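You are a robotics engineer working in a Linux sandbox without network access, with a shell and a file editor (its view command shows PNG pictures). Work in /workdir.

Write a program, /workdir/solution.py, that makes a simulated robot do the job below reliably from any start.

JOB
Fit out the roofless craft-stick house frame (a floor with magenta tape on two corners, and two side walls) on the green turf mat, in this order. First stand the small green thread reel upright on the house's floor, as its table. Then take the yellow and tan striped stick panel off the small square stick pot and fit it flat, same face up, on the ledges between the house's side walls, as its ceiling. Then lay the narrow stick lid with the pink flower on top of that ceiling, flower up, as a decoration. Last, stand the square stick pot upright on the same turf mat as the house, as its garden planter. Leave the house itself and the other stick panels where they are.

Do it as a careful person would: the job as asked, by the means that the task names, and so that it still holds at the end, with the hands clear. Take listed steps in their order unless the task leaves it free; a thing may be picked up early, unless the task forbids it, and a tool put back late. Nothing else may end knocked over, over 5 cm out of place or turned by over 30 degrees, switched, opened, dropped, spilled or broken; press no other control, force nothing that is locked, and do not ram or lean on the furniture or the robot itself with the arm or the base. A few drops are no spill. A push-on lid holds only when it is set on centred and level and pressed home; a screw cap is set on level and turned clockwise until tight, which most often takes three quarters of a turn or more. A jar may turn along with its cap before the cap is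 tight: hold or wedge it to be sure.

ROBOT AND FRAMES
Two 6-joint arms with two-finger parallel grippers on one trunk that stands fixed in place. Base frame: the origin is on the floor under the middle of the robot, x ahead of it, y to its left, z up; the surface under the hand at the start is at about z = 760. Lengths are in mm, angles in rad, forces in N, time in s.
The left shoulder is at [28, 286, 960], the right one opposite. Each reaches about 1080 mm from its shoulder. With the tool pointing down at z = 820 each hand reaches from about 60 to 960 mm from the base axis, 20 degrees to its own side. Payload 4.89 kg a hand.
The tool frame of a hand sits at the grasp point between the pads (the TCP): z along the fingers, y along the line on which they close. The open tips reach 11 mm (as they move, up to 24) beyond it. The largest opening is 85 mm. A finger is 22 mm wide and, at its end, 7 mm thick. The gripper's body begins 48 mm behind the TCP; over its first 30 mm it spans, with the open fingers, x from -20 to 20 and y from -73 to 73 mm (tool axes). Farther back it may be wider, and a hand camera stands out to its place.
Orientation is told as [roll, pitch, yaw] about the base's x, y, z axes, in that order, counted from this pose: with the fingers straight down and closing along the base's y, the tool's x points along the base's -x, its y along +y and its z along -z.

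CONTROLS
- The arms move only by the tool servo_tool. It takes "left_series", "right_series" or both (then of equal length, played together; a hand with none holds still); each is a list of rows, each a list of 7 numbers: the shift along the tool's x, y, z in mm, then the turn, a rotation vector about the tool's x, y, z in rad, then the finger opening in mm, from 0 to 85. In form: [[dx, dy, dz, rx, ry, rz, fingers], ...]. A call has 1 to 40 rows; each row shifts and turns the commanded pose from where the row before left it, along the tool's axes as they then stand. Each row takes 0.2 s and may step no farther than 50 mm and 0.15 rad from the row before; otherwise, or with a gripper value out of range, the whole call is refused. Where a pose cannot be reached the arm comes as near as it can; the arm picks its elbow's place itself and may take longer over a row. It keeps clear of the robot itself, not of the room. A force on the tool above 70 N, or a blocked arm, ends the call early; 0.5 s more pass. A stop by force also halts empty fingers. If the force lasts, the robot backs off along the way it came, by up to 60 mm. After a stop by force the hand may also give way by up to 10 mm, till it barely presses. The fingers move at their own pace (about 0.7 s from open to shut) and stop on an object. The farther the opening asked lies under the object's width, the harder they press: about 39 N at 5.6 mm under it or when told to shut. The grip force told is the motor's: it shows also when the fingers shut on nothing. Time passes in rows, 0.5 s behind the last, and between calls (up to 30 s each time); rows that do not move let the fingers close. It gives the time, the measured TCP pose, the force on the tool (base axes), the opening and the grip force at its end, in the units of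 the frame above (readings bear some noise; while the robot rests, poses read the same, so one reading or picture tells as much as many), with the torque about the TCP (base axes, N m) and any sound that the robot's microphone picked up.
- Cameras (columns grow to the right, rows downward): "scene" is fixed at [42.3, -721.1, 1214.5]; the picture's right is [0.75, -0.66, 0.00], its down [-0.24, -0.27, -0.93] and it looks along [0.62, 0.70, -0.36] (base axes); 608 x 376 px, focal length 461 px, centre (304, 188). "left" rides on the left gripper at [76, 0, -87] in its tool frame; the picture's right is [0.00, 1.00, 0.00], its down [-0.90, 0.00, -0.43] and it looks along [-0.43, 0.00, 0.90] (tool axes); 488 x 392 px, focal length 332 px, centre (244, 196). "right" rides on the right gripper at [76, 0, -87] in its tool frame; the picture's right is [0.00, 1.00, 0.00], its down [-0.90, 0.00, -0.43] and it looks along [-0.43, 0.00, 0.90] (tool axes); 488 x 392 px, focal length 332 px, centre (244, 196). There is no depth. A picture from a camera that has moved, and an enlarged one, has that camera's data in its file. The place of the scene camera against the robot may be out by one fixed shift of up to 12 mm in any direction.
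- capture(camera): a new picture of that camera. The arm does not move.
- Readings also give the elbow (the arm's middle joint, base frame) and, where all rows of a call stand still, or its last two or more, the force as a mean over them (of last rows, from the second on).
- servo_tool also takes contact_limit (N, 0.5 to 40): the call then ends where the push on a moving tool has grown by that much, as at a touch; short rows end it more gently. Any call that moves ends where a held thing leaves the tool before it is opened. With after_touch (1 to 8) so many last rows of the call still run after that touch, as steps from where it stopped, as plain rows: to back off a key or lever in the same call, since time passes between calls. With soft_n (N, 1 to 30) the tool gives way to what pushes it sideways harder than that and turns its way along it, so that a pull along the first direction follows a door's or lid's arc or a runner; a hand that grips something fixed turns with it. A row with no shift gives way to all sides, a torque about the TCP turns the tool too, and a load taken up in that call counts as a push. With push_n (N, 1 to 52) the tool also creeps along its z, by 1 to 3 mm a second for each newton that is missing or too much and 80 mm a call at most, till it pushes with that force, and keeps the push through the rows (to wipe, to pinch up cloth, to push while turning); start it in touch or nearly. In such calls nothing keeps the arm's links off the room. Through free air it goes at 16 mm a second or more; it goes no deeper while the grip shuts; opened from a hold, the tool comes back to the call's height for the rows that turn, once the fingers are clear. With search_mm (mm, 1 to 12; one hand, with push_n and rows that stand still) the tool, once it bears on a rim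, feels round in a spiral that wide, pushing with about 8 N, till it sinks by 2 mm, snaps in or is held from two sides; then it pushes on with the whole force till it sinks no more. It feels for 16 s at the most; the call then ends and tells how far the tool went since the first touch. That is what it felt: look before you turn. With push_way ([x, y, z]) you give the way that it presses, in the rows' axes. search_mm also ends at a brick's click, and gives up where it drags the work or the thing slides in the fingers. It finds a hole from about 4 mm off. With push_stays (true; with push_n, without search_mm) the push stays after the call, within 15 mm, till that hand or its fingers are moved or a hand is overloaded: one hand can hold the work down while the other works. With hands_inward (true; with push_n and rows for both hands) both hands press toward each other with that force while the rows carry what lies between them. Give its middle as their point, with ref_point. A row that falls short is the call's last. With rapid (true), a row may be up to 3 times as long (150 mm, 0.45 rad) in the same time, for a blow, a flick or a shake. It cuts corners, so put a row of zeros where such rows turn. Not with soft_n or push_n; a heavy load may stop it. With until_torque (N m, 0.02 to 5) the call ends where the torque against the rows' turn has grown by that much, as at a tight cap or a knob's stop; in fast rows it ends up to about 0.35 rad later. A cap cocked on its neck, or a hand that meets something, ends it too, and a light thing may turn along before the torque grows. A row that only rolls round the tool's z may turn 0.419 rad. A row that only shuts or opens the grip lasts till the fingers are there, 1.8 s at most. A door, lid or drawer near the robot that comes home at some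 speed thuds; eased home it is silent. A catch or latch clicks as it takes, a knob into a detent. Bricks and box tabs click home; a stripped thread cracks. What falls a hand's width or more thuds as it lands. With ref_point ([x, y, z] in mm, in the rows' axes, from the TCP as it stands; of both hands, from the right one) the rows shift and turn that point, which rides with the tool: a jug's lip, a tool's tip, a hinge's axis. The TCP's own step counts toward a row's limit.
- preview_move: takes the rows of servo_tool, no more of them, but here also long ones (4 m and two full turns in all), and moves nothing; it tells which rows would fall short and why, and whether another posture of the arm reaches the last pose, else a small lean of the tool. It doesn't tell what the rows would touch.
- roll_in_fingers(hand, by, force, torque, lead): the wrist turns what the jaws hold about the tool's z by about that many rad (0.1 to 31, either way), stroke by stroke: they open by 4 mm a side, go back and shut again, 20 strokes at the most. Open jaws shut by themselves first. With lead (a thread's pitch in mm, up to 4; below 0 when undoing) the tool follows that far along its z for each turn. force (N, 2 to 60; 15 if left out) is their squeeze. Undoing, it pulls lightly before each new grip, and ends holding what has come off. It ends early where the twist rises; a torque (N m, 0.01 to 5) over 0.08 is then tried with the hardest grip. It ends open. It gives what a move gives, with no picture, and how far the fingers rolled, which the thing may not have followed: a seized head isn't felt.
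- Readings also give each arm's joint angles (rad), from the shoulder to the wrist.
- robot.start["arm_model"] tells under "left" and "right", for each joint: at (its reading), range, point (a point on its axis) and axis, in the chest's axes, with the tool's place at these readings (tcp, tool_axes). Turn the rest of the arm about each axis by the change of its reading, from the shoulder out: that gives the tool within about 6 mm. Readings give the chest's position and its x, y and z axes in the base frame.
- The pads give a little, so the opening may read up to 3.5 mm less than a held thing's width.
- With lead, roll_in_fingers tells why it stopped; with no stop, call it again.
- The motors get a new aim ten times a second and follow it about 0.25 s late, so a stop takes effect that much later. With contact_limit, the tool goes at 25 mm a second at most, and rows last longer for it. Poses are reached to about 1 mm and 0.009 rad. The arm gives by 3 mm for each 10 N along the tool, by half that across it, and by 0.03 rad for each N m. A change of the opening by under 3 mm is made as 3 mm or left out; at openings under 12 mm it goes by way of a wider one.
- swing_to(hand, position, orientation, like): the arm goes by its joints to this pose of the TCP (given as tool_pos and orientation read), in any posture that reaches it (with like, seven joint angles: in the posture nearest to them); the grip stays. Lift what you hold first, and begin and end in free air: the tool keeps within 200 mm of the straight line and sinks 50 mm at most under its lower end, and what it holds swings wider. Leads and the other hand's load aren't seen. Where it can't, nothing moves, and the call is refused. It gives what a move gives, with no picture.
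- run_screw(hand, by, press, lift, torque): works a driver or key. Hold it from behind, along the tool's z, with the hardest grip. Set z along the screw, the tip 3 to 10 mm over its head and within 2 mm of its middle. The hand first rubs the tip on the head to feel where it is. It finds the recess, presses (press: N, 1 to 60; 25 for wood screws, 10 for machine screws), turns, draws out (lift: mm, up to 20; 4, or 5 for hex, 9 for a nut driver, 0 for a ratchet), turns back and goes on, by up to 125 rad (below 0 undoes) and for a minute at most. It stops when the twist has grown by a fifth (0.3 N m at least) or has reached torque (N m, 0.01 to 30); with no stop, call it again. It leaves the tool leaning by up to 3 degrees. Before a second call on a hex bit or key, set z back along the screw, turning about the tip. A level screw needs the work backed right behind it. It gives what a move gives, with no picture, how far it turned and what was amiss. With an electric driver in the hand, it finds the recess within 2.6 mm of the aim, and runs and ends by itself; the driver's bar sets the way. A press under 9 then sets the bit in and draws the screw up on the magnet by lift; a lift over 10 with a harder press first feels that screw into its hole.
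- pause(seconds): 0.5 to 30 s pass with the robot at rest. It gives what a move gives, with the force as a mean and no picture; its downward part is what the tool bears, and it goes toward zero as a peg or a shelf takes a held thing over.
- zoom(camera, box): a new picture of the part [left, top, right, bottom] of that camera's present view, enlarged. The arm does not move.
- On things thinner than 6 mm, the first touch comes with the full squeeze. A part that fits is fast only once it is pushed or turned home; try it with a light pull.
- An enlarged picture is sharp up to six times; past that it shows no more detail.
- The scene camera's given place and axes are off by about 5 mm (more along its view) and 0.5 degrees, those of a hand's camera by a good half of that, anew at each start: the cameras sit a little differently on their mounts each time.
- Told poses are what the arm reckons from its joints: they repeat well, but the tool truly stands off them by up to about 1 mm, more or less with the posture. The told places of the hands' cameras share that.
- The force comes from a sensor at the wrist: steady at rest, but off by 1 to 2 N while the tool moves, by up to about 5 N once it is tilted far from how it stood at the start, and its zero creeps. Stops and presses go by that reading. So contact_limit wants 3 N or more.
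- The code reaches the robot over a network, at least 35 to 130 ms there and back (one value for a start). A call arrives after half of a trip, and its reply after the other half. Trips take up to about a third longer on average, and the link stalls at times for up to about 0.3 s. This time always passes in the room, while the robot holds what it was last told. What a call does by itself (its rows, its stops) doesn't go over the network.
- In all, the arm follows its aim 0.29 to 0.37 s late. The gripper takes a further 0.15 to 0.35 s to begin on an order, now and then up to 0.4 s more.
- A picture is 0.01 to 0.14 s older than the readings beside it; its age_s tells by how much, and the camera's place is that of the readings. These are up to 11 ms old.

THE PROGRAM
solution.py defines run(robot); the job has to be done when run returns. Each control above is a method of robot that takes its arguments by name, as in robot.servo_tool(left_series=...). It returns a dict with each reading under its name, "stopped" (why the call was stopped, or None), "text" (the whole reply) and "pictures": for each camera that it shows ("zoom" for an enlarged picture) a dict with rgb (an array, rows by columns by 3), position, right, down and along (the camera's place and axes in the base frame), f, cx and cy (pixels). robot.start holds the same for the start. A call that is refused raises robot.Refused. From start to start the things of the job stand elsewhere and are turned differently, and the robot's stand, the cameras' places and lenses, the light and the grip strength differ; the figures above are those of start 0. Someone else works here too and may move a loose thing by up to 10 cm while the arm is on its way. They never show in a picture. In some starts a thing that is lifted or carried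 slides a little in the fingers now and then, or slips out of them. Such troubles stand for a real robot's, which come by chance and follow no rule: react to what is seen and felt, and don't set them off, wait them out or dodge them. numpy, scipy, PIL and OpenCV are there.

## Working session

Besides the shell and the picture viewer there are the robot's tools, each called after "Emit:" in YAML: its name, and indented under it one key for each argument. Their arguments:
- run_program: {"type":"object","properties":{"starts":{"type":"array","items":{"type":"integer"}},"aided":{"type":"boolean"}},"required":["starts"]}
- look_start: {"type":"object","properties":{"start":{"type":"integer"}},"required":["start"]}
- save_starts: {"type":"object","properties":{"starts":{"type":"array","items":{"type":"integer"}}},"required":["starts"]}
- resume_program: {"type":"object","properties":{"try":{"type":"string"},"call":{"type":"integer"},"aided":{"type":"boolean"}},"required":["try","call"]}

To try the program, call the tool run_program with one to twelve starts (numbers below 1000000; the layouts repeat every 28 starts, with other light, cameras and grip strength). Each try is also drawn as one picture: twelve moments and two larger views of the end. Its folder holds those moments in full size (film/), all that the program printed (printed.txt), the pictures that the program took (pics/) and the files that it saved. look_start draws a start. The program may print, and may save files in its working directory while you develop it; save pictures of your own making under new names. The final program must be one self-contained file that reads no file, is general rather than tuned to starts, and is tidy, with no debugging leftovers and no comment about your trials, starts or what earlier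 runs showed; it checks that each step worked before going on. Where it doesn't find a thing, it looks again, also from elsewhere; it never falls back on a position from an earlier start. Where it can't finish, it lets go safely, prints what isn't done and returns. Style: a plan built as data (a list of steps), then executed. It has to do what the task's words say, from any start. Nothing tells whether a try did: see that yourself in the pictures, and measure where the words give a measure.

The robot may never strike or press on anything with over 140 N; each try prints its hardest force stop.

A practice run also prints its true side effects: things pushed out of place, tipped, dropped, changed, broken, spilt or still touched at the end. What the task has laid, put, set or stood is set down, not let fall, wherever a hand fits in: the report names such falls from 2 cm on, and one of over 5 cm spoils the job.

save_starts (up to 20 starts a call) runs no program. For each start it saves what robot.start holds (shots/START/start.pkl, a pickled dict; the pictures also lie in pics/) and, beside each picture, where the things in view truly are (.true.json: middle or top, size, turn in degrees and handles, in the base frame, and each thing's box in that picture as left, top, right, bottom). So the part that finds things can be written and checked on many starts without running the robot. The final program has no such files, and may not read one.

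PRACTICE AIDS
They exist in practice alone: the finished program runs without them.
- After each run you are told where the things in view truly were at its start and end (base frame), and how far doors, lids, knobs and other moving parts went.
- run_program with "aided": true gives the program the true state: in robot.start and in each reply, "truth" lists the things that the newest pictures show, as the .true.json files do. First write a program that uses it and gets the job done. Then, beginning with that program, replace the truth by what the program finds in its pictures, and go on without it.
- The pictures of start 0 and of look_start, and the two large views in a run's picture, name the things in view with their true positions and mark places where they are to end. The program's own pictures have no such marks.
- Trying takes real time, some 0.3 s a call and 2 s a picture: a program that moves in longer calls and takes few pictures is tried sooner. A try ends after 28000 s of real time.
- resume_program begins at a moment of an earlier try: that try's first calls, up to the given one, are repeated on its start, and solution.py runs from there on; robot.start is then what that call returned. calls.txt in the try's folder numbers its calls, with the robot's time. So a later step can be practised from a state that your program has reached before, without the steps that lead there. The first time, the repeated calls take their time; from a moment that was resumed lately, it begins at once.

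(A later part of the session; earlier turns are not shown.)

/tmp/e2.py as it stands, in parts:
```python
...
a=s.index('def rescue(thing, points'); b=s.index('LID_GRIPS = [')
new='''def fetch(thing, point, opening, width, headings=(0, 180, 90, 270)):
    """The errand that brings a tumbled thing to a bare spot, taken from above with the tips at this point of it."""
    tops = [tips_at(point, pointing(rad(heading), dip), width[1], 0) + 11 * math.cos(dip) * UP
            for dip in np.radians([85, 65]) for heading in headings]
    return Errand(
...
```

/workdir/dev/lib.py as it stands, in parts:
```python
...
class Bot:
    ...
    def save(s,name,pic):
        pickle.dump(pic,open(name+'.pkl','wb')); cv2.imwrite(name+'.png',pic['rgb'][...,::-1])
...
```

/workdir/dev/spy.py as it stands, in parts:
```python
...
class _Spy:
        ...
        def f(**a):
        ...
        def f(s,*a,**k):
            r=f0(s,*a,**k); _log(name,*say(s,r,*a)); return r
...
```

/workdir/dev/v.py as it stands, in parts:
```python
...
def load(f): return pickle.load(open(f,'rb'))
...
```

Emit:
run_program:
  starts: [106,111,107,101,109]
  aided: true

```text
start 106: the program ran to its end; ended at 213 s after 133 calls; force stops 0; side effects: none; picture: runs/040_start106/film.png
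truly, at the start (base frame, mm): green thread reel middle [491.0, 132.0, 770.0], turned -33.0 degrees; house frame floor top [895.0, 38.0, 857.0], turned -86.0 degrees; striped stick panel middle [602.0, 180.0, 807.0], turned -90.0 degrees; house frame ledges top [895.0, 38.0, 928.0], turned -86.0 degrees; flower lid middle [498.0, -125.0, 773.0], turned 97.0 degrees; top of the striped panel top [602.0, 180.0, 809.0], turned -90.0 degrees; square stick pot middle [601.0, 180.0, 783.0], turned -90.0 degrees; green turf mat middle [878.0, 13.0, 833.0], turned -90.0 degrees; roof panel middle [972.0, -191.0, 895.0], turned -109.0 degrees; braided stick pot middle [854.0, 393.0, 887.0], turned -90.0 degrees; maroon bottle cap middle [600.0, -80.0, 766.0], turned -90.0 degrees; pen stand with a star middle [759.0, 342.0, 802.0], turned -114.0 degrees; pink-lined stick pot middle [915.0, 373.0, 883.0], turned -90.0 degrees; olive lattice basket middle [890.0, 345.0, 857.0], turned -122.0 degrees; white tape liner middle [785.0, -293.0, 832.0], its own corners [[791.0, -269.0, 831.0], [749.0, -342.0, 829.0], [768.0, -327.0, 831.0], [827.0, -255.0, 837.0]], 100% lying open; white tape liner middle [837.0, -218.0, 838.0], its own corners [[837.0, -184.0, 837.0], [820.0, -246.0, 836.0], [842.0, -229.0, 838.0], [843.0, -182.0, 838.0]], 100% lying open
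truly, at the end (base frame, mm): green thread reel middle [874.0, 36.0, 867.0], turned -8.0 degrees; house frame floor top [895.0, 38.0, 857.0], turned -86.0 degrees; striped stick panel middle [894.0, 37.0, 930.0], turned -85.0 degrees; house frame ledges top [895.0, 38.0, 928.0], turned -86.0 degrees; flower lid middle [895.0, 35.0, 945.0], turned 10.0 degrees; top of the striped panel top [894.0, 37.0, 932.0], turned -85.0 degrees; square stick pot middle [789.0, 126.0, 860.0], turned -92.0 degrees; green turf mat middle [878.0, 13.0, 833.0], turned -90.0 degrees; roof panel middle [972.0, -191.0, 895.0], turned -109.0 degrees; purple tape piece middle [519.0, -651.0, 764.0], turned -95.0 degrees; purple tape piece middle [521.0, -677.0, 764.0], turned -86.0 degrees; tape board middle [550.0, -690.0, 761.0], turned -90.0 degrees; purple tape piece middle [518.0, -703.0, 764.0], turned -92.0 degrees; wood chip middle [660.0, -620.0, 761.0], turned -70.0 degrees; purple tape piece middle [520.0, -729.0, 764.0], turned -83.0 degrees; round jute trivet middle [762.0, -492.0, 763.0], turned -90.0 degrees
truly, parts that move: bead box lid turns from 0 (shut) to 150 (open) degrees: -0 at the start, -0 to -0 on the way, -0 at the end
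All four things are in their places.

start 111: the program ran to its end; ended at 636 s after 393 calls; force stops 0; side effects: square pot tipped; picture: runs/040_start111/film.png
truly, at the start (base frame, mm): green thread reel middle [431.0, 25.0, 770.0], turned 13.0 degrees; house frame floor top [895.0, 38.0, 857.0], turned -86.0 degrees; striped stick panel middle [602.0, 180.0, 807.0], turned -90.0 degrees; house frame ledges top [895.0, 38.0, 928.0], turned -86.0 degrees; flower lid middle [564.0, -404.0, 773.0], turned 144.0 degrees; top of the striped panel top [602.0, 180.0, 809.0], turned -90.0 degrees; square stick pot middle [601.0, 180.0, 783.0], turned -90.0 degrees; green turf mat middle [878.0, 13.0, 833.0], turned -90.0 degrees; roof panel middle [972.0, -191.0, 895.0], turned -109.0 degrees; braided stick pot middle [854.0, 393.0, 887.0], turned -90.0 degrees; pen stand with a star middle [759.0, 342.0, 802.0], turned -114.0 degrees; white tape liner middle [785.0, -293.0, 832.0], its own corners [[791.0, -269.0, 831.0], [749.0, -342.0, 829.0], [768.0, -327.0, 831.0], [827.0, -255.0, 837.0]], 100% lying open; white tape liner middle [821.0, -259.0, 834.0], its own corners [[791.0, -222.0, 834.0], [841.0, -301.0, 830.0], [851.0, -296.0, 833.0], [815.0, -234.0, 839.0]], 100% lying open; olive lattice basket middle [890.0, 345.0, 857.0], turned -122.0 degrees; white tape liner middle [837.0, -218.0, 838.0], its own corners [[837.0, -184.0, 837.0], [820.0, -246.0, 836.0], [842.0, -229.0, 838.0], [843.0, -182.0, 838.0]], 100% lying open; pink-lined stick pot middle [915.0, 373.0, 883.0], turned -90.0 degrees
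truly, at the end (base frame, mm): green thread reel middle [873.0, 35.0, 867.0], turned 109.0 degrees; house frame floor top [895.0, 38.0, 857.0], turned -86.0 degrees; striped stick panel middle [896.0, 37.0, 930.0], turned -86.0 degrees; house frame ledges top [895.0, 38.0, 928.0], turned -86.0 degrees; flower lid middle [897.0, 36.0, 945.0], turned 12.0 degrees; top of the striped panel top [896.0, 37.0, 932.0], turned -86.0 degrees; square stick pot middle [724.0, 117.0, 787.0], turned -117.0 degrees; green turf mat middle [878.0, 13.0, 833.0], turned -90.0 degrees; roof panel middle [972.0, -191.0, 895.0], turned -109.0 degrees; purple tape piece middle [519.0, -651.0, 764.0], turned -95.0 degrees; purple tape piece middle [521.0, -677.0, 764.0], turned -86.0 degrees; tape board middle [550.0, -690.0, 761.0], turned -90.0 degrees; purple tape piece middle [518.0, -703.0, 764.0], turned -92.0 degrees; wood chip middle [660.0, -620.0, 761.0], turned -70.0 degrees; purple tape piece middle [520.0, -729.0, 764.0], turned -83.0 degrees; round jute trivet middle [762.0, -492.0, 763.0], turned -90.0 degrees
truly, parts that move: bead box lid turns from 0 (shut) to 150 (open) degrees: -0 at the start, -0 to -0 on the way, -0 at the end
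Could not lay the lid on the ceiling: the right hand did not get where it was sent (stopped in row 5 (right hand): the held thing left the tool; the c
Could not lay the lid on the ceiling: the right hand did not get where it was sent (stopped in row 2 (right hand): the held thing left the tool; the c
Could not lay the lid on the ceiling: the right hand did not get where it was sent (stopped in row 2 (right hand): the held thing left the tool; the c
Could not lay the lid on the ceiling: the right hand did not get where it was sent (stopped in row 2 (right hand): the held thing left the tool; the c
Could not lay the lid on the ceiling: the right hand did not get where it was sent (stopped in row 21 (right hand): the held thing left the tool; the 
Could not stand the pot on the turf mat: the left hand did not get where it was sent (stopped in row 4 (left hand): the held thing left the tool; the 
Could not stand the pot on the turf mat: no arm can take the tipped pot where it lies and bring it to its place
Could not stand the pot on the turf mat: no arm can take the tipped pot where it lies and bring it to its place
Could not stand the pot on the turf mat: no arm can take the tipped pot where it lies and bring it to its place
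Could not stand the pot on the turf mat: no arm can take the tipped pot where it lies and bring it to its place
Could not stand the pot on the turf mat: no arm can take the tipped pot where it lies and bring it to its place
Could not stand the pot on the turf mat: no arm can take the tipped pot where it lies and bring it to its place
Could not stand the pot on the turf mat: no arm can take the tipped pot where it lies and bring it to its place
Not done: stand the pot on the turf mat

start 107: the program ran to its end; ended at 237 s after 136 calls; force stops 0; side effects: none; picture: runs/040_start107/film.png
truly, at the start (base frame, mm): green thread reel middle [634.0, -46.0, 770.0], turned -105.0 degrees; house frame floor top [945.0, -12.0, 857.0], turned -85.0 degrees; striped stick panel middle [652.0, 130.0, 807.0], turned -90.0 degrees; house frame ledges top [945.0, -12.0, 928.0], turned -85.0 degrees; flower lid middle [511.0, -134.0, 773.0], turned 135.0 degrees; top of the striped panel top [652.0, 130.0, 809.0], turned -90.0 degrees; square stick pot middle [651.0, 130.0, 783.0], turned -90.0 degrees; green turf mat middle [928.0, -37.0, 833.0], turned -90.0 degrees; roof panel middle [1022.0, -241.0, 895.0], turned -109.0 degrees; maroon bottle cap middle [650.0, -130.0, 766.0], turned -90.0 degrees; pen stand with a star middle [809.0, 292.0, 802.0], turned -114.0 degrees; braided stick pot middle [903.0, 343.0, 887.0], turned -90.0 degrees
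truly, at the end (base frame, mm): green thread reel middle [922.0, -13.0, 867.0], turned -100.0 degrees; house frame floor top [945.0, -12.0, 857.0], turned -86.0 degrees; striped stick panel middle [944.0, -11.0, 930.0], turned -85.0 degrees; house frame ledges top [945.0, -12.0, 928.0], turned -86.0 degrees; flower lid middle [944.0, -15.0, 945.0], turned 10.0 degrees; top of the striped panel top [944.0, -11.0, 932.0], turned -85.0 degrees; square stick pot middle [844.0, 71.0, 860.0], turned 5.0 degrees; green turf mat middle [928.0, -37.0, 833.0], turned -90.0 degrees; roof panel middle [1022.0, -241.0, 895.0], turned -109.0 degrees; purple tape piece middle [569.0, -701.0, 764.0], turned -95.0 degrees; purple tape piece middle [571.0, -727.0, 764.0], turned -86.0 degrees; purple tape piece middle [568.0, -753.0, 764.0], turned -92.0 degrees; tape board middle [600.0, -740.0, 761.0], turned -90.0 degrees; purple tape piece middle [570.0, -779.0, 764.0], turned -83.0 degrees; wood chip middle [710.0, -670.0, 761.0], turned -70.0 degrees; round jute trivet middle [812.0, -542.0, 763.0], turned -90.0 degrees
truly, parts that move: bead box lid turns from 0 (shut) to 150 (open) degrees: -0 at the start, -0 to -0 on the way, -0 at the end
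All four things are in their places.

start 101: the program ran to its end; ended at 206 s after 124 calls; force stops 0; side effects: none; picture: runs/040_start101/film.png
truly, at the start (base frame, mm): green thread reel middle [554.0, -36.0, 770.0], turned 3.0 degrees; house frame floor top [945.0, 88.0, 857.0], turned -85.0 degrees; striped stick panel middle [652.0, 230.0, 807.0], turned -90.0 degrees; house frame ledges top [945.0, 88.0, 928.0], turned -85.0 degrees; flower lid middle [614.0, -320.0, 773.0], turned -43.0 degrees; top of the striped panel top [652.0, 230.0, 809.0], turned -90.0 degrees; square stick pot middle [651.0, 230.0, 783.0], turned -90.0 degrees; green turf mat middle [928.0, 63.0, 833.0], turned -90.0 degrees; roof panel middle [1022.0, -141.0, 895.0], turned -109.0 degrees; pen stand with a star middle [809.0, 392.0, 802.0], turned -114.0 degrees; maroon bottle cap middle [650.0, -30.0, 766.0], turned -90.0 degrees; braided stick pot middle [903.0, 443.0, 887.0], turned -90.0 degrees; white tape liner middle [835.0, -243.0, 832.0], its own corners [[841.0, -219.0, 831.0], [799.0, -292.0, 829.0], [818.0, -277.0, 831.0], [877.0, -205.0, 837.0]], 100% lying open
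truly, at the end (base frame, mm): green thread reel middle [921.0, 86.0, 867.0], turned 28.0 degrees; house frame floor top [945.0, 88.0, 857.0], turned -86.0 degrees; striped stick panel middle [943.0, 88.0, 930.0], turned -86.0 degrees; house frame ledges top [945.0, 88.0, 928.0], turned -86.0 degrees; flower lid middle [944.0, 85.0, 945.0], turned 10.0 degrees; top of the striped panel top [943.0, 88.0, 932.0], turned -86.0 degrees; square stick pot middle [839.0, 167.0, 860.0], turned -93.0 degrees; green turf mat middle [928.0, 63.0, 833.0], turned -90.0 degrees; roof panel middle [1022.0, -141.0, 895.0], turned -109.0 degrees; purple tape piece middle [569.0, -601.0, 764.0], turned -95.0 degrees; purple tape piece middle [571.0, -627.0, 764.0], turned -86.0 degrees; purple tape piece middle [568.0, -653.0, 764.0], turned -92.0 degrees; tape board middle [600.0, -640.0, 761.0], turned -90.0 degrees; purple tape piece middle [570.0, -679.0, 764.0], turned -83.0 degrees; wood chip middle [465.0, -725.0, 761.0], turned -30.0 degrees; wood chip middle [710.0, -570.0, 761.0], turned -70.0 degrees
truly, parts that move: bead box lid turns from 0 (shut) to 150 (open) degrees: -0 at the start, -0 to -0 on the way, -0 at the end
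All four things are in their places.

start 109: the program ran to its end; ended at 211 s after 124 calls; force stops 0; side effects: none; picture: runs/040_start109/film.png
truly, at the start (base frame, mm): green thread reel middle [415.0, 120.0, 770.0], turned -34.0 degrees; house frame floor top [845.0, 88.0, 857.0], turned -85.0 degrees; striped stick panel middle [552.0, 230.0, 807.0], turned -90.0 degrees; house frame ledges top [845.0, 88.0, 928.0], turned -85.0 degrees; flower lid middle [398.0, -41.0, 773.0], turned 63.0 degrees; top of the striped panel top [552.0, 230.0, 809.0], turned -90.0 degrees; square stick pot middle [551.0, 230.0, 783.0], turned -90.0 degrees; green turf mat middle [828.0, 63.0, 833.0], turned -90.0 degrees; roof panel middle [922.0, -141.0, 895.0], turned -109.0 degrees; maroon bottle cap middle [550.0, -30.0, 766.0], turned -90.0 degrees; white tape liner middle [735.0, -243.0, 832.0], its own corners [[741.0, -219.0, 831.0], [699.0, -292.0, 829.0], [718.0, -277.0, 831.0], [777.0, -205.0, 837.0]], 100% lying open; white tape liner middle [787.0, -167.0, 838.0], its own corners [[787.0, -133.0, 837.0], [770.0, -196.0, 836.0], [792.0, -179.0, 838.0], [793.0, -132.0, 838.0]], 100% lying open; white tape liner middle [771.0, -209.0, 834.0], its own corners [[741.0, -172.0, 834.0], [791.0, -251.0, 830.0], [801.0, -246.0, 833.0], [765.0, -184.0, 839.0]], 100% lying open; craft stick middle [802.0, -141.0, 838.0], turned -81.0 degrees; craft stick middle [805.0, -152.0, 840.0], turned -168.0 degrees; craft stick middle [810.0, -64.0, 841.0], turned -132.0 degrees
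truly, at the end (base frame, mm): green thread reel middle [823.0, 86.0, 867.0], turned 20.0 degrees; house frame floor top [845.0, 88.0, 857.0], turned -86.0 degrees; striped stick panel middle [846.0, 88.0, 930.0], turned -85.0 degrees; house frame ledges top [845.0, 88.0, 928.0], turned -86.0 degrees; flower lid middle [845.0, 85.0, 945.0], turned 11.0 degrees; top of the striped panel top [846.0, 88.0, 932.0], turned -85.0 degrees; square stick pot middle [745.0, 177.0, 860.0], turned 5.0 degrees; green turf mat middle [828.0, 63.0, 833.0], turned -90.0 degrees; roof panel middle [922.0, -141.0, 895.0], turned -109.0 degrees; purple tape piece middle [469.0, -601.0, 764.0], turned -95.0 degrees; purple tape piece middle [471.0, -627.0, 764.0], turned -86.0 degrees; tape board middle [500.0, -640.0, 761.0], turned -90.0 degrees; wood chip middle [575.0, -605.0, 761.0], turned -140.0 degrees; purple tape piece middle [468.0, -653.0, 764.0], turned -92.0 degrees; wood chip middle [610.0, -570.0, 761.0], turned -70.0 degrees; purple tape piece middle [470.0, -679.0, 764.0], turned -83.0 degrees
truly, parts that move: bead box lid turns from 0 (shut) to 150 (open) degrees: -0 at the start, -0 to -0 on the way, -0 at the end
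All four things are in their places.
```

```bash
cd /workdir && grep -E "carry pot|STOP|wait|grasp|search t" runs/040_start111/log.txt | cut -c1-230 | tail -22; python - <<'E'
from PIL import Image
import glob
fs=[f for f in sorted(glob.glob('/workdir/runs/039_start106/pics/2*.png')) if 218<=int(f.split('/')[-1][:3])<=262]
print([f.split('/')[-1] for f in fs])
ims=[Image.open(f).resize((325,261)) for f in fs[:12]]
W=Image.new('RGB',(325*4,261*3))
for i,im in enumerate(ims): W.paste(im,(325*(i%4),261*(i//4)))
W.save('/workdir/view/a.png')
E
```

```text
[135 215.7] STOP servo_tool stopped in row 2 (right hand): the held thing left the tool; the commanded pose is now the measured one [581.2, -408.6, 848.8] [-0.1, 0.0, 1.1] 27.3 []
[136 217.2] wait ('reel', [873.0, 35.0, 867.0], 109.0, 0) ('lid', [554.0, -389.0, 773.0], 152.0, 0) ('panel', [896.0, 37.0, 930.0], -86.0, 0) ('pot', [601.0, 180.0, 783.0], -90.0, 0)
[165 269.8] grasp 40.9 [ 578.1 -409.6  784.6]
[167 272.1] STOP servo_tool stopped in row 2 (right hand): the held thing left the tool; the commanded pose is now the measured one [578.2, -408.7, 848.4] [0.6, 0.2, 0.6] 28.8 []
[168 273.7] wait ('reel', [873.0, 35.0, 867.0], 109.0, 0) ('lid', [552.0, -399.0, 773.0], 162.0, 0) ('panel', [896.0, 37.0, 930.0], -86.0, 0) ('pot', [601.0, 180.0, 783.0], -90.0, 0)
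[196 318.5] grasp 40.9 [ 580.2 -415.3  784.9]
[199 325.2] STOP servo_tool stopped in row 21 (right hand): the held thing left the tool; the commanded pose is now the measured one [604.8, -117.8, 848.3] [0.6, -0.4, 0.3] 6.5 []
[200 326.8] wait ('reel', [873.0, 35.0, 867.0], 109.0, 0) ('lid', [613.0, -168.0, 773.0], -63.0, 0) ('panel', [896.0, 37.0, 930.0], -86.0, 0) ('pot', [601.0, 180.0, 783.0], -90.0, 0)
[228 378.8] grasp 40.9 [ 603.4 -133.4  785.4]
[266 438.7] grasp 65.7 [602.2 184.2 798.7]
[267 439.8] carry pot [602.5 184.5 823.6] w 65.7 g 37.9 in tool [ 7.2 -4.3 14. ] tilt 0
[268 440.7] carry pot [602.5 184.5 823.5] w 65.7 g 37.8 in tool [ 7.2 -4.3 13.9] tilt 0
[269 442.3] carry pot [670.2 120.1 824.2] w 65.7 g 37.7 in tool [ 7.5 -3.9 13.4] tilt 0
[270 443.9] STOP servo_tool stopped in row 4 (left hand): the held thing left the tool; the commanded pose is now the measured one [670.3, 120.4, 896.5] [0.1, 0.1, -0.9] 54.2 []
[271 445.5] wait ('reel', [873.0, 35.0, 867.0], 109.0, 0) ('lid', [897.0, 36.0, 945.0], 12.0, 0) ('panel', [896.0, 37.0, 930.0], -86.0, 0) ('pot', [724.0, 117.0, 787.0], -117.0, 90)
[288 471.8] search tipped pot [722.7 117.7 760. ] -25 true [724.0, 117.0, 787.0] -117.0 tilt 90
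[305 497.0] search tipped pot [722.5 117.5 760. ] -25 true [724.0, 117.0, 787.0] -117.0 tilt 90
[322 521.9] search tipped pot [722.7 118.  760. ] -25 true [724.0, 117.0, 787.0] -117.0 tilt 90
[339 549.8] search tipped pot [722.4 117.6 760. ] -25 true [724.0, 117.0, 787.0] -117.0 tilt 90
[356 576.0] search tipped pot [722.7 117.7 760. ] -25 true [724.0, 117.0, 787.0] -117.0 tilt 90
[373 602.7] search tipped pot [722.6 117.7 760. ] -25 true [724.0, 117.0, 787.0] -117.0 tilt 90
[390 629.5] search tipped pot [722.6 118.  760. ] -25 true [724.0, 117.0, 787.0] -117.0 tilt 90
['218_left.png', '221_left.png', '223_left.png', '226_left.png', '239_right.png', '241_right.png', '243_left.png', '245_left.png', '248_left.png', '252_zoom.png', '255_left.png', '258_left.png', '260_left.png', '262_left.png']
```

View /workdir/view/a.png

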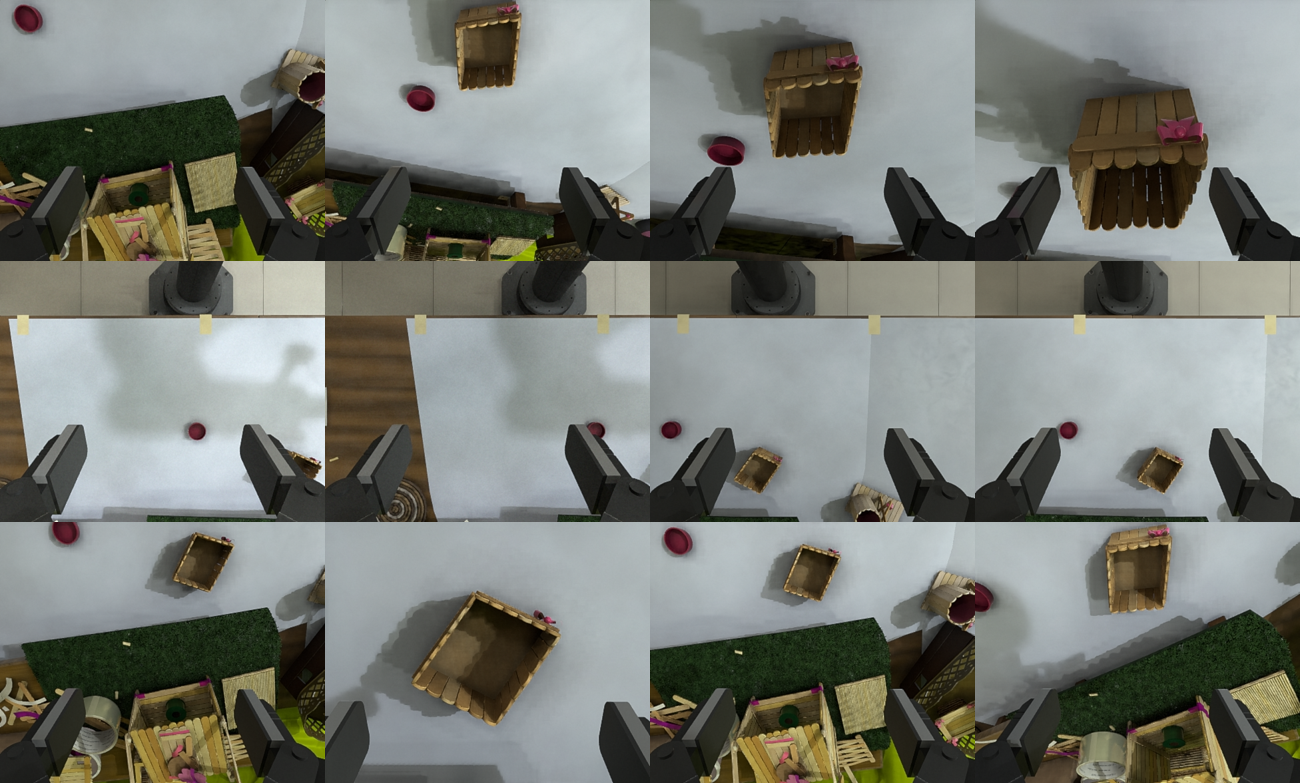

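View /workdir/runs/039_start106/film.png

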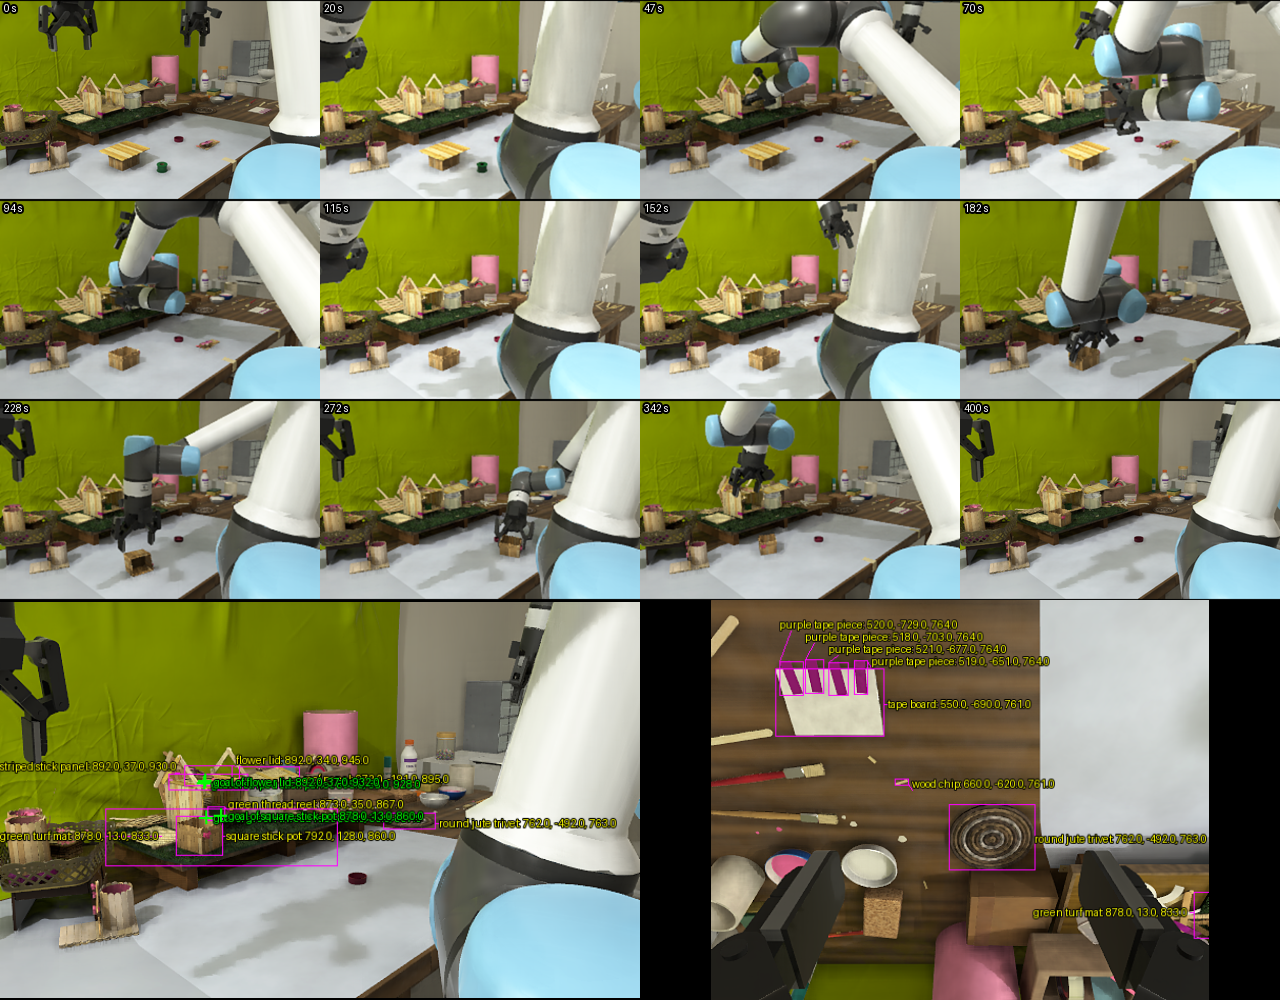

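```bash
cd /workdir && cat > dev/sheet.py <<'E'
import sys,glob
from PIL import Image,ImageDraw
run,lo,hi=sys.argv[1],int(sys.argv[2]),int(sys.argv[3]); skip=len(sys.argv)>4
fs=[f for f in sorted(glob.glob(f'/workdir/runs/{run}/pics/*.png')) if lo<=int(f.split('/')[-1][:3])<=hi and (not skip or any(k in f.split('/')[-1] for k in sys.argv[4].split(',')))]
n=len(fs); c=5; w,h=260,209
W=Image.new('RGB',(w*c,h*((n+c-1)//c)))
for i,f in enumerate(fs):
    im=Image.open(f).convert('RGB').resize((w,h)); ImageDraw.Draw(im).text((3,3),f.split('/')[-1][:-4],fill=(255,0,0)); W.paste(im,(w*(i%c),h*(i//c)))
W.save('/workdir/view/a.png'); print(n)
E
python dev/sheet.py 039_start107 18 135; ls runs/039_start111/pics/*.png | xargs -n1 basename | sed 's/.png//; s/_left/L/; s/_right/R/; s/_zoom/Z/' | tr '\n' ' '
```

```text
25
000L 000R 000_scene 002R 004R 006L 009L 013L 018Z 022L 024L 027L 042Z 046Z 050L 052L 055L 061Z 065Z 068Z 076Z 080R 082R 084R 098R 100R 104L 106L 110L 115Z 120R 122R 124R 135R 137R 139L 141L 145L 150Z 154R 156R 158R 173R 175R 177L 179L 183L 185Z 189R 192R 194R 196L 198L 202L 204Z 208R 211R 213R 215L 217L 221L 223Z 227R 230R 232R 234L 236L 240L 242Z 244L 246L 248L 262R 264R 266L 268L 271L 276Z 280R 282R 284R 300Z 302R 305R 307L 309L 312L 315Z 318L 321L 323L 326L 339Z 
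```

View /workdir/view/a.png

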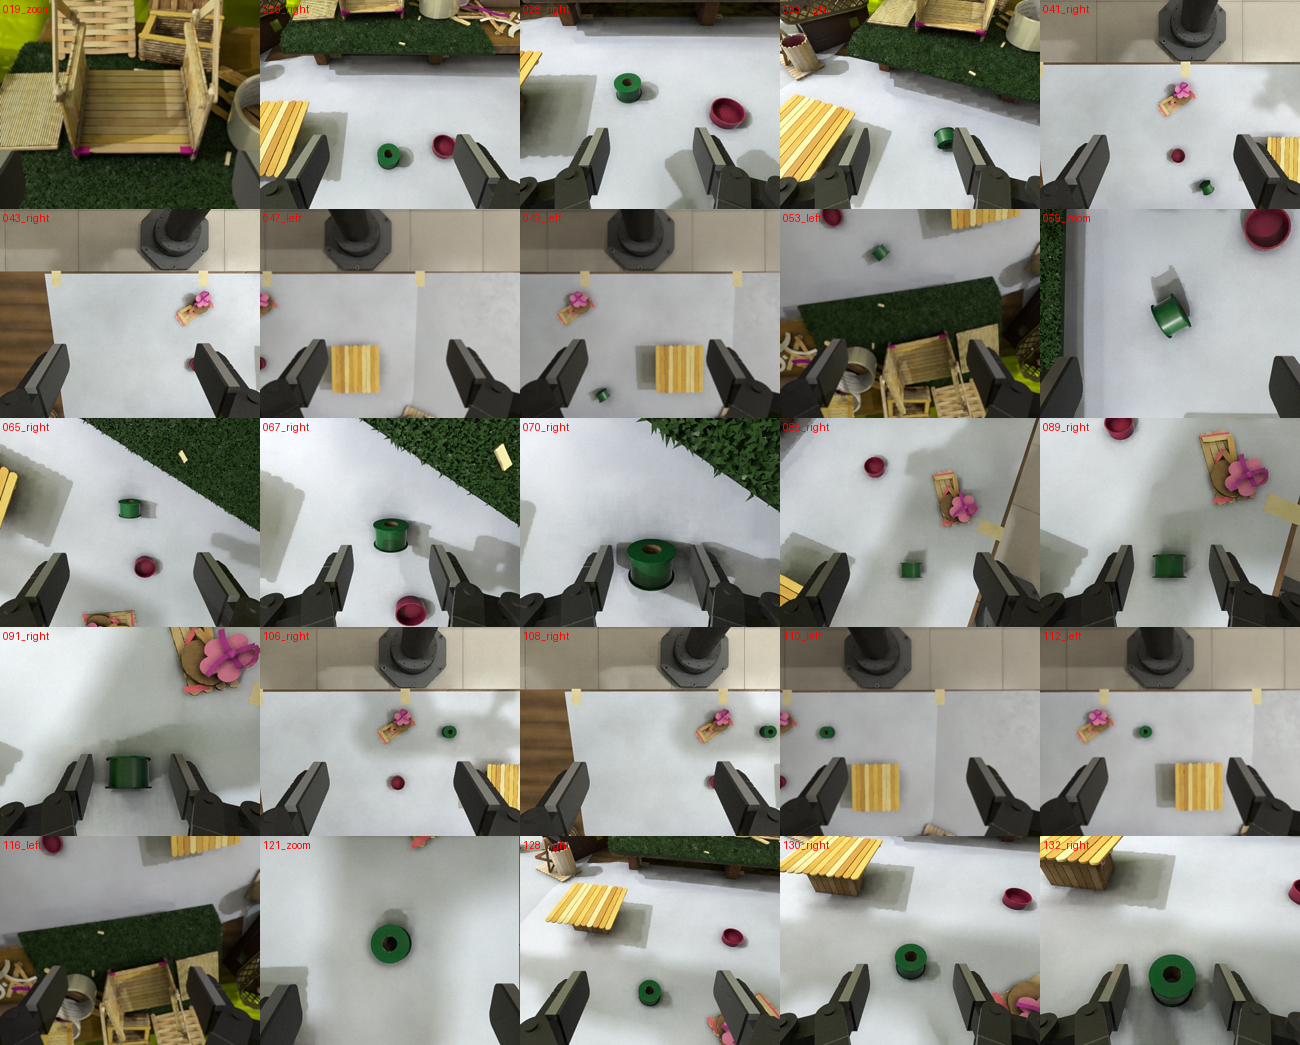

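```bash
cd /workdir && python dev/sheet.py 039_start111 185 248 185,189,204,208,223,227,242,244,246,248 && python - <<'E'
import pickle,numpy as np
from PIL import Image
a=Image.open('/workdir/view/a.png'); W=Image.new('RGB',(1300,a.height+300)); W.paste(a,(0,0))
for i,(r,k) in enumerate([('038_start0',20),('038_start7',20),('038_start1',16),('038_start5',18)]):
    im=pickle.load(open(f'/workdir/runs/{r}/v{k:02d}.pkl','rb'))['pic']['rgb']; h,w=im.shape[:2]; c=im[h//2-h//6:h//2+h//6,w//2-h//6:w//2+h//6]
    W.paste(Image.fromarray(np.clip(c*1.6,0,255).astype('uint8')).resize((300,300),Image.LANCZOS),(320*i,a.height))
W.save('/workdir/view/a.png')
E
sed -n 20,32p runs/039_start107/calls.txt | tr '\n' ';'; python - <<'E'
import json
for f in ('024_right','028_right','033_right'):
    d=json.load(open(f'/workdir/runs/039_start107/pics/{f}.json')); print(f,{k:v for k,v in d.items() if k in('position','along')})
E
```

```text
10
20 39.4 s capture;21 41.2 s servo_tool;22 41.3 s capture;23 44.0 s servo_tool;24 45.3 s servo_tool;25 46.5 s servo_tool;26 46.6 s capture;27 48.4 s servo_tool;28 50.0 s servo_tool;29 53.4 s servo_tool;30 57.2 s swing_to;31 60.9 s servo_tool;32 61.0 s capture;Traceback (most recent call last):
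  File "<stdin>", line 3, in <module>
FileNotFoundError: [Errno 2] No such file or directory: '/workdir/runs/039_start107/pics/024_right.json'
```

View /workdir/view/a.png

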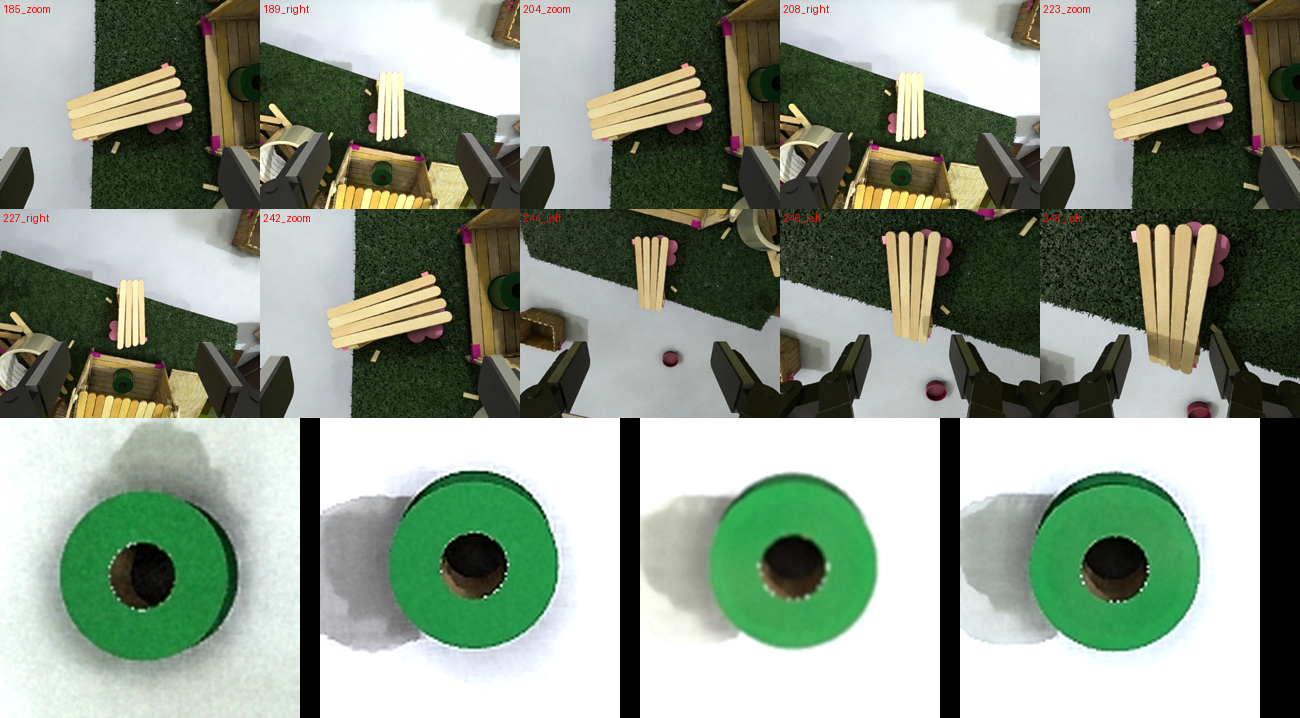

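```bash
cd /workdir && python - <<'E'
import glob
from PIL import Image,ImageDraw
fs=[f for f in sorted(glob.glob('/workdir/runs/039_start109/pics/*.png')) if 19<=int(f.split('/')[-1][:3])<=62][:10]+[f for f in sorted(glob.glob('/workdir/runs/039_start101/pics/*.png')) if 100<=int(f.split('/')[-1][:3])<=160][3:13]
c=5; w,h=260,209; W=Image.new('RGB',(w*c,h*4))
for i,f in enumerate(fs):
    im=Image.open(f).convert('RGB').resize((w,h)); ImageDraw.Draw(im).text((3,3),f.split('/')[-1][:-4],fill=(255,0,0)); W.paste(im,(w*(i%c),h*(i//c)))
W.save('/workdir/view/a.png')
E
sed -n 16,36p runs/039_start109/calls.txt | tr '\n' ';' | sed 's/servo_tool/st/g'
```

```text
16 26.8 s st;17 27.9 s st;18 28.0 s capture;19 29.8 s st;20 29.9 s capture;21 31.5 s st;22 32.8 s st;23 33.9 s st;24 34.0 s capture;25 35.7 s st;26 38.4 s st;27 42.0 s st;28 42.1 s capture;29 44.6 s st;30 44.6 s capture;31 48.5 s swing_to;32 51.1 s st;33 51.2 s capture;34 53.6 s st;35 53.7 s capture;36 56.0 s st;
```

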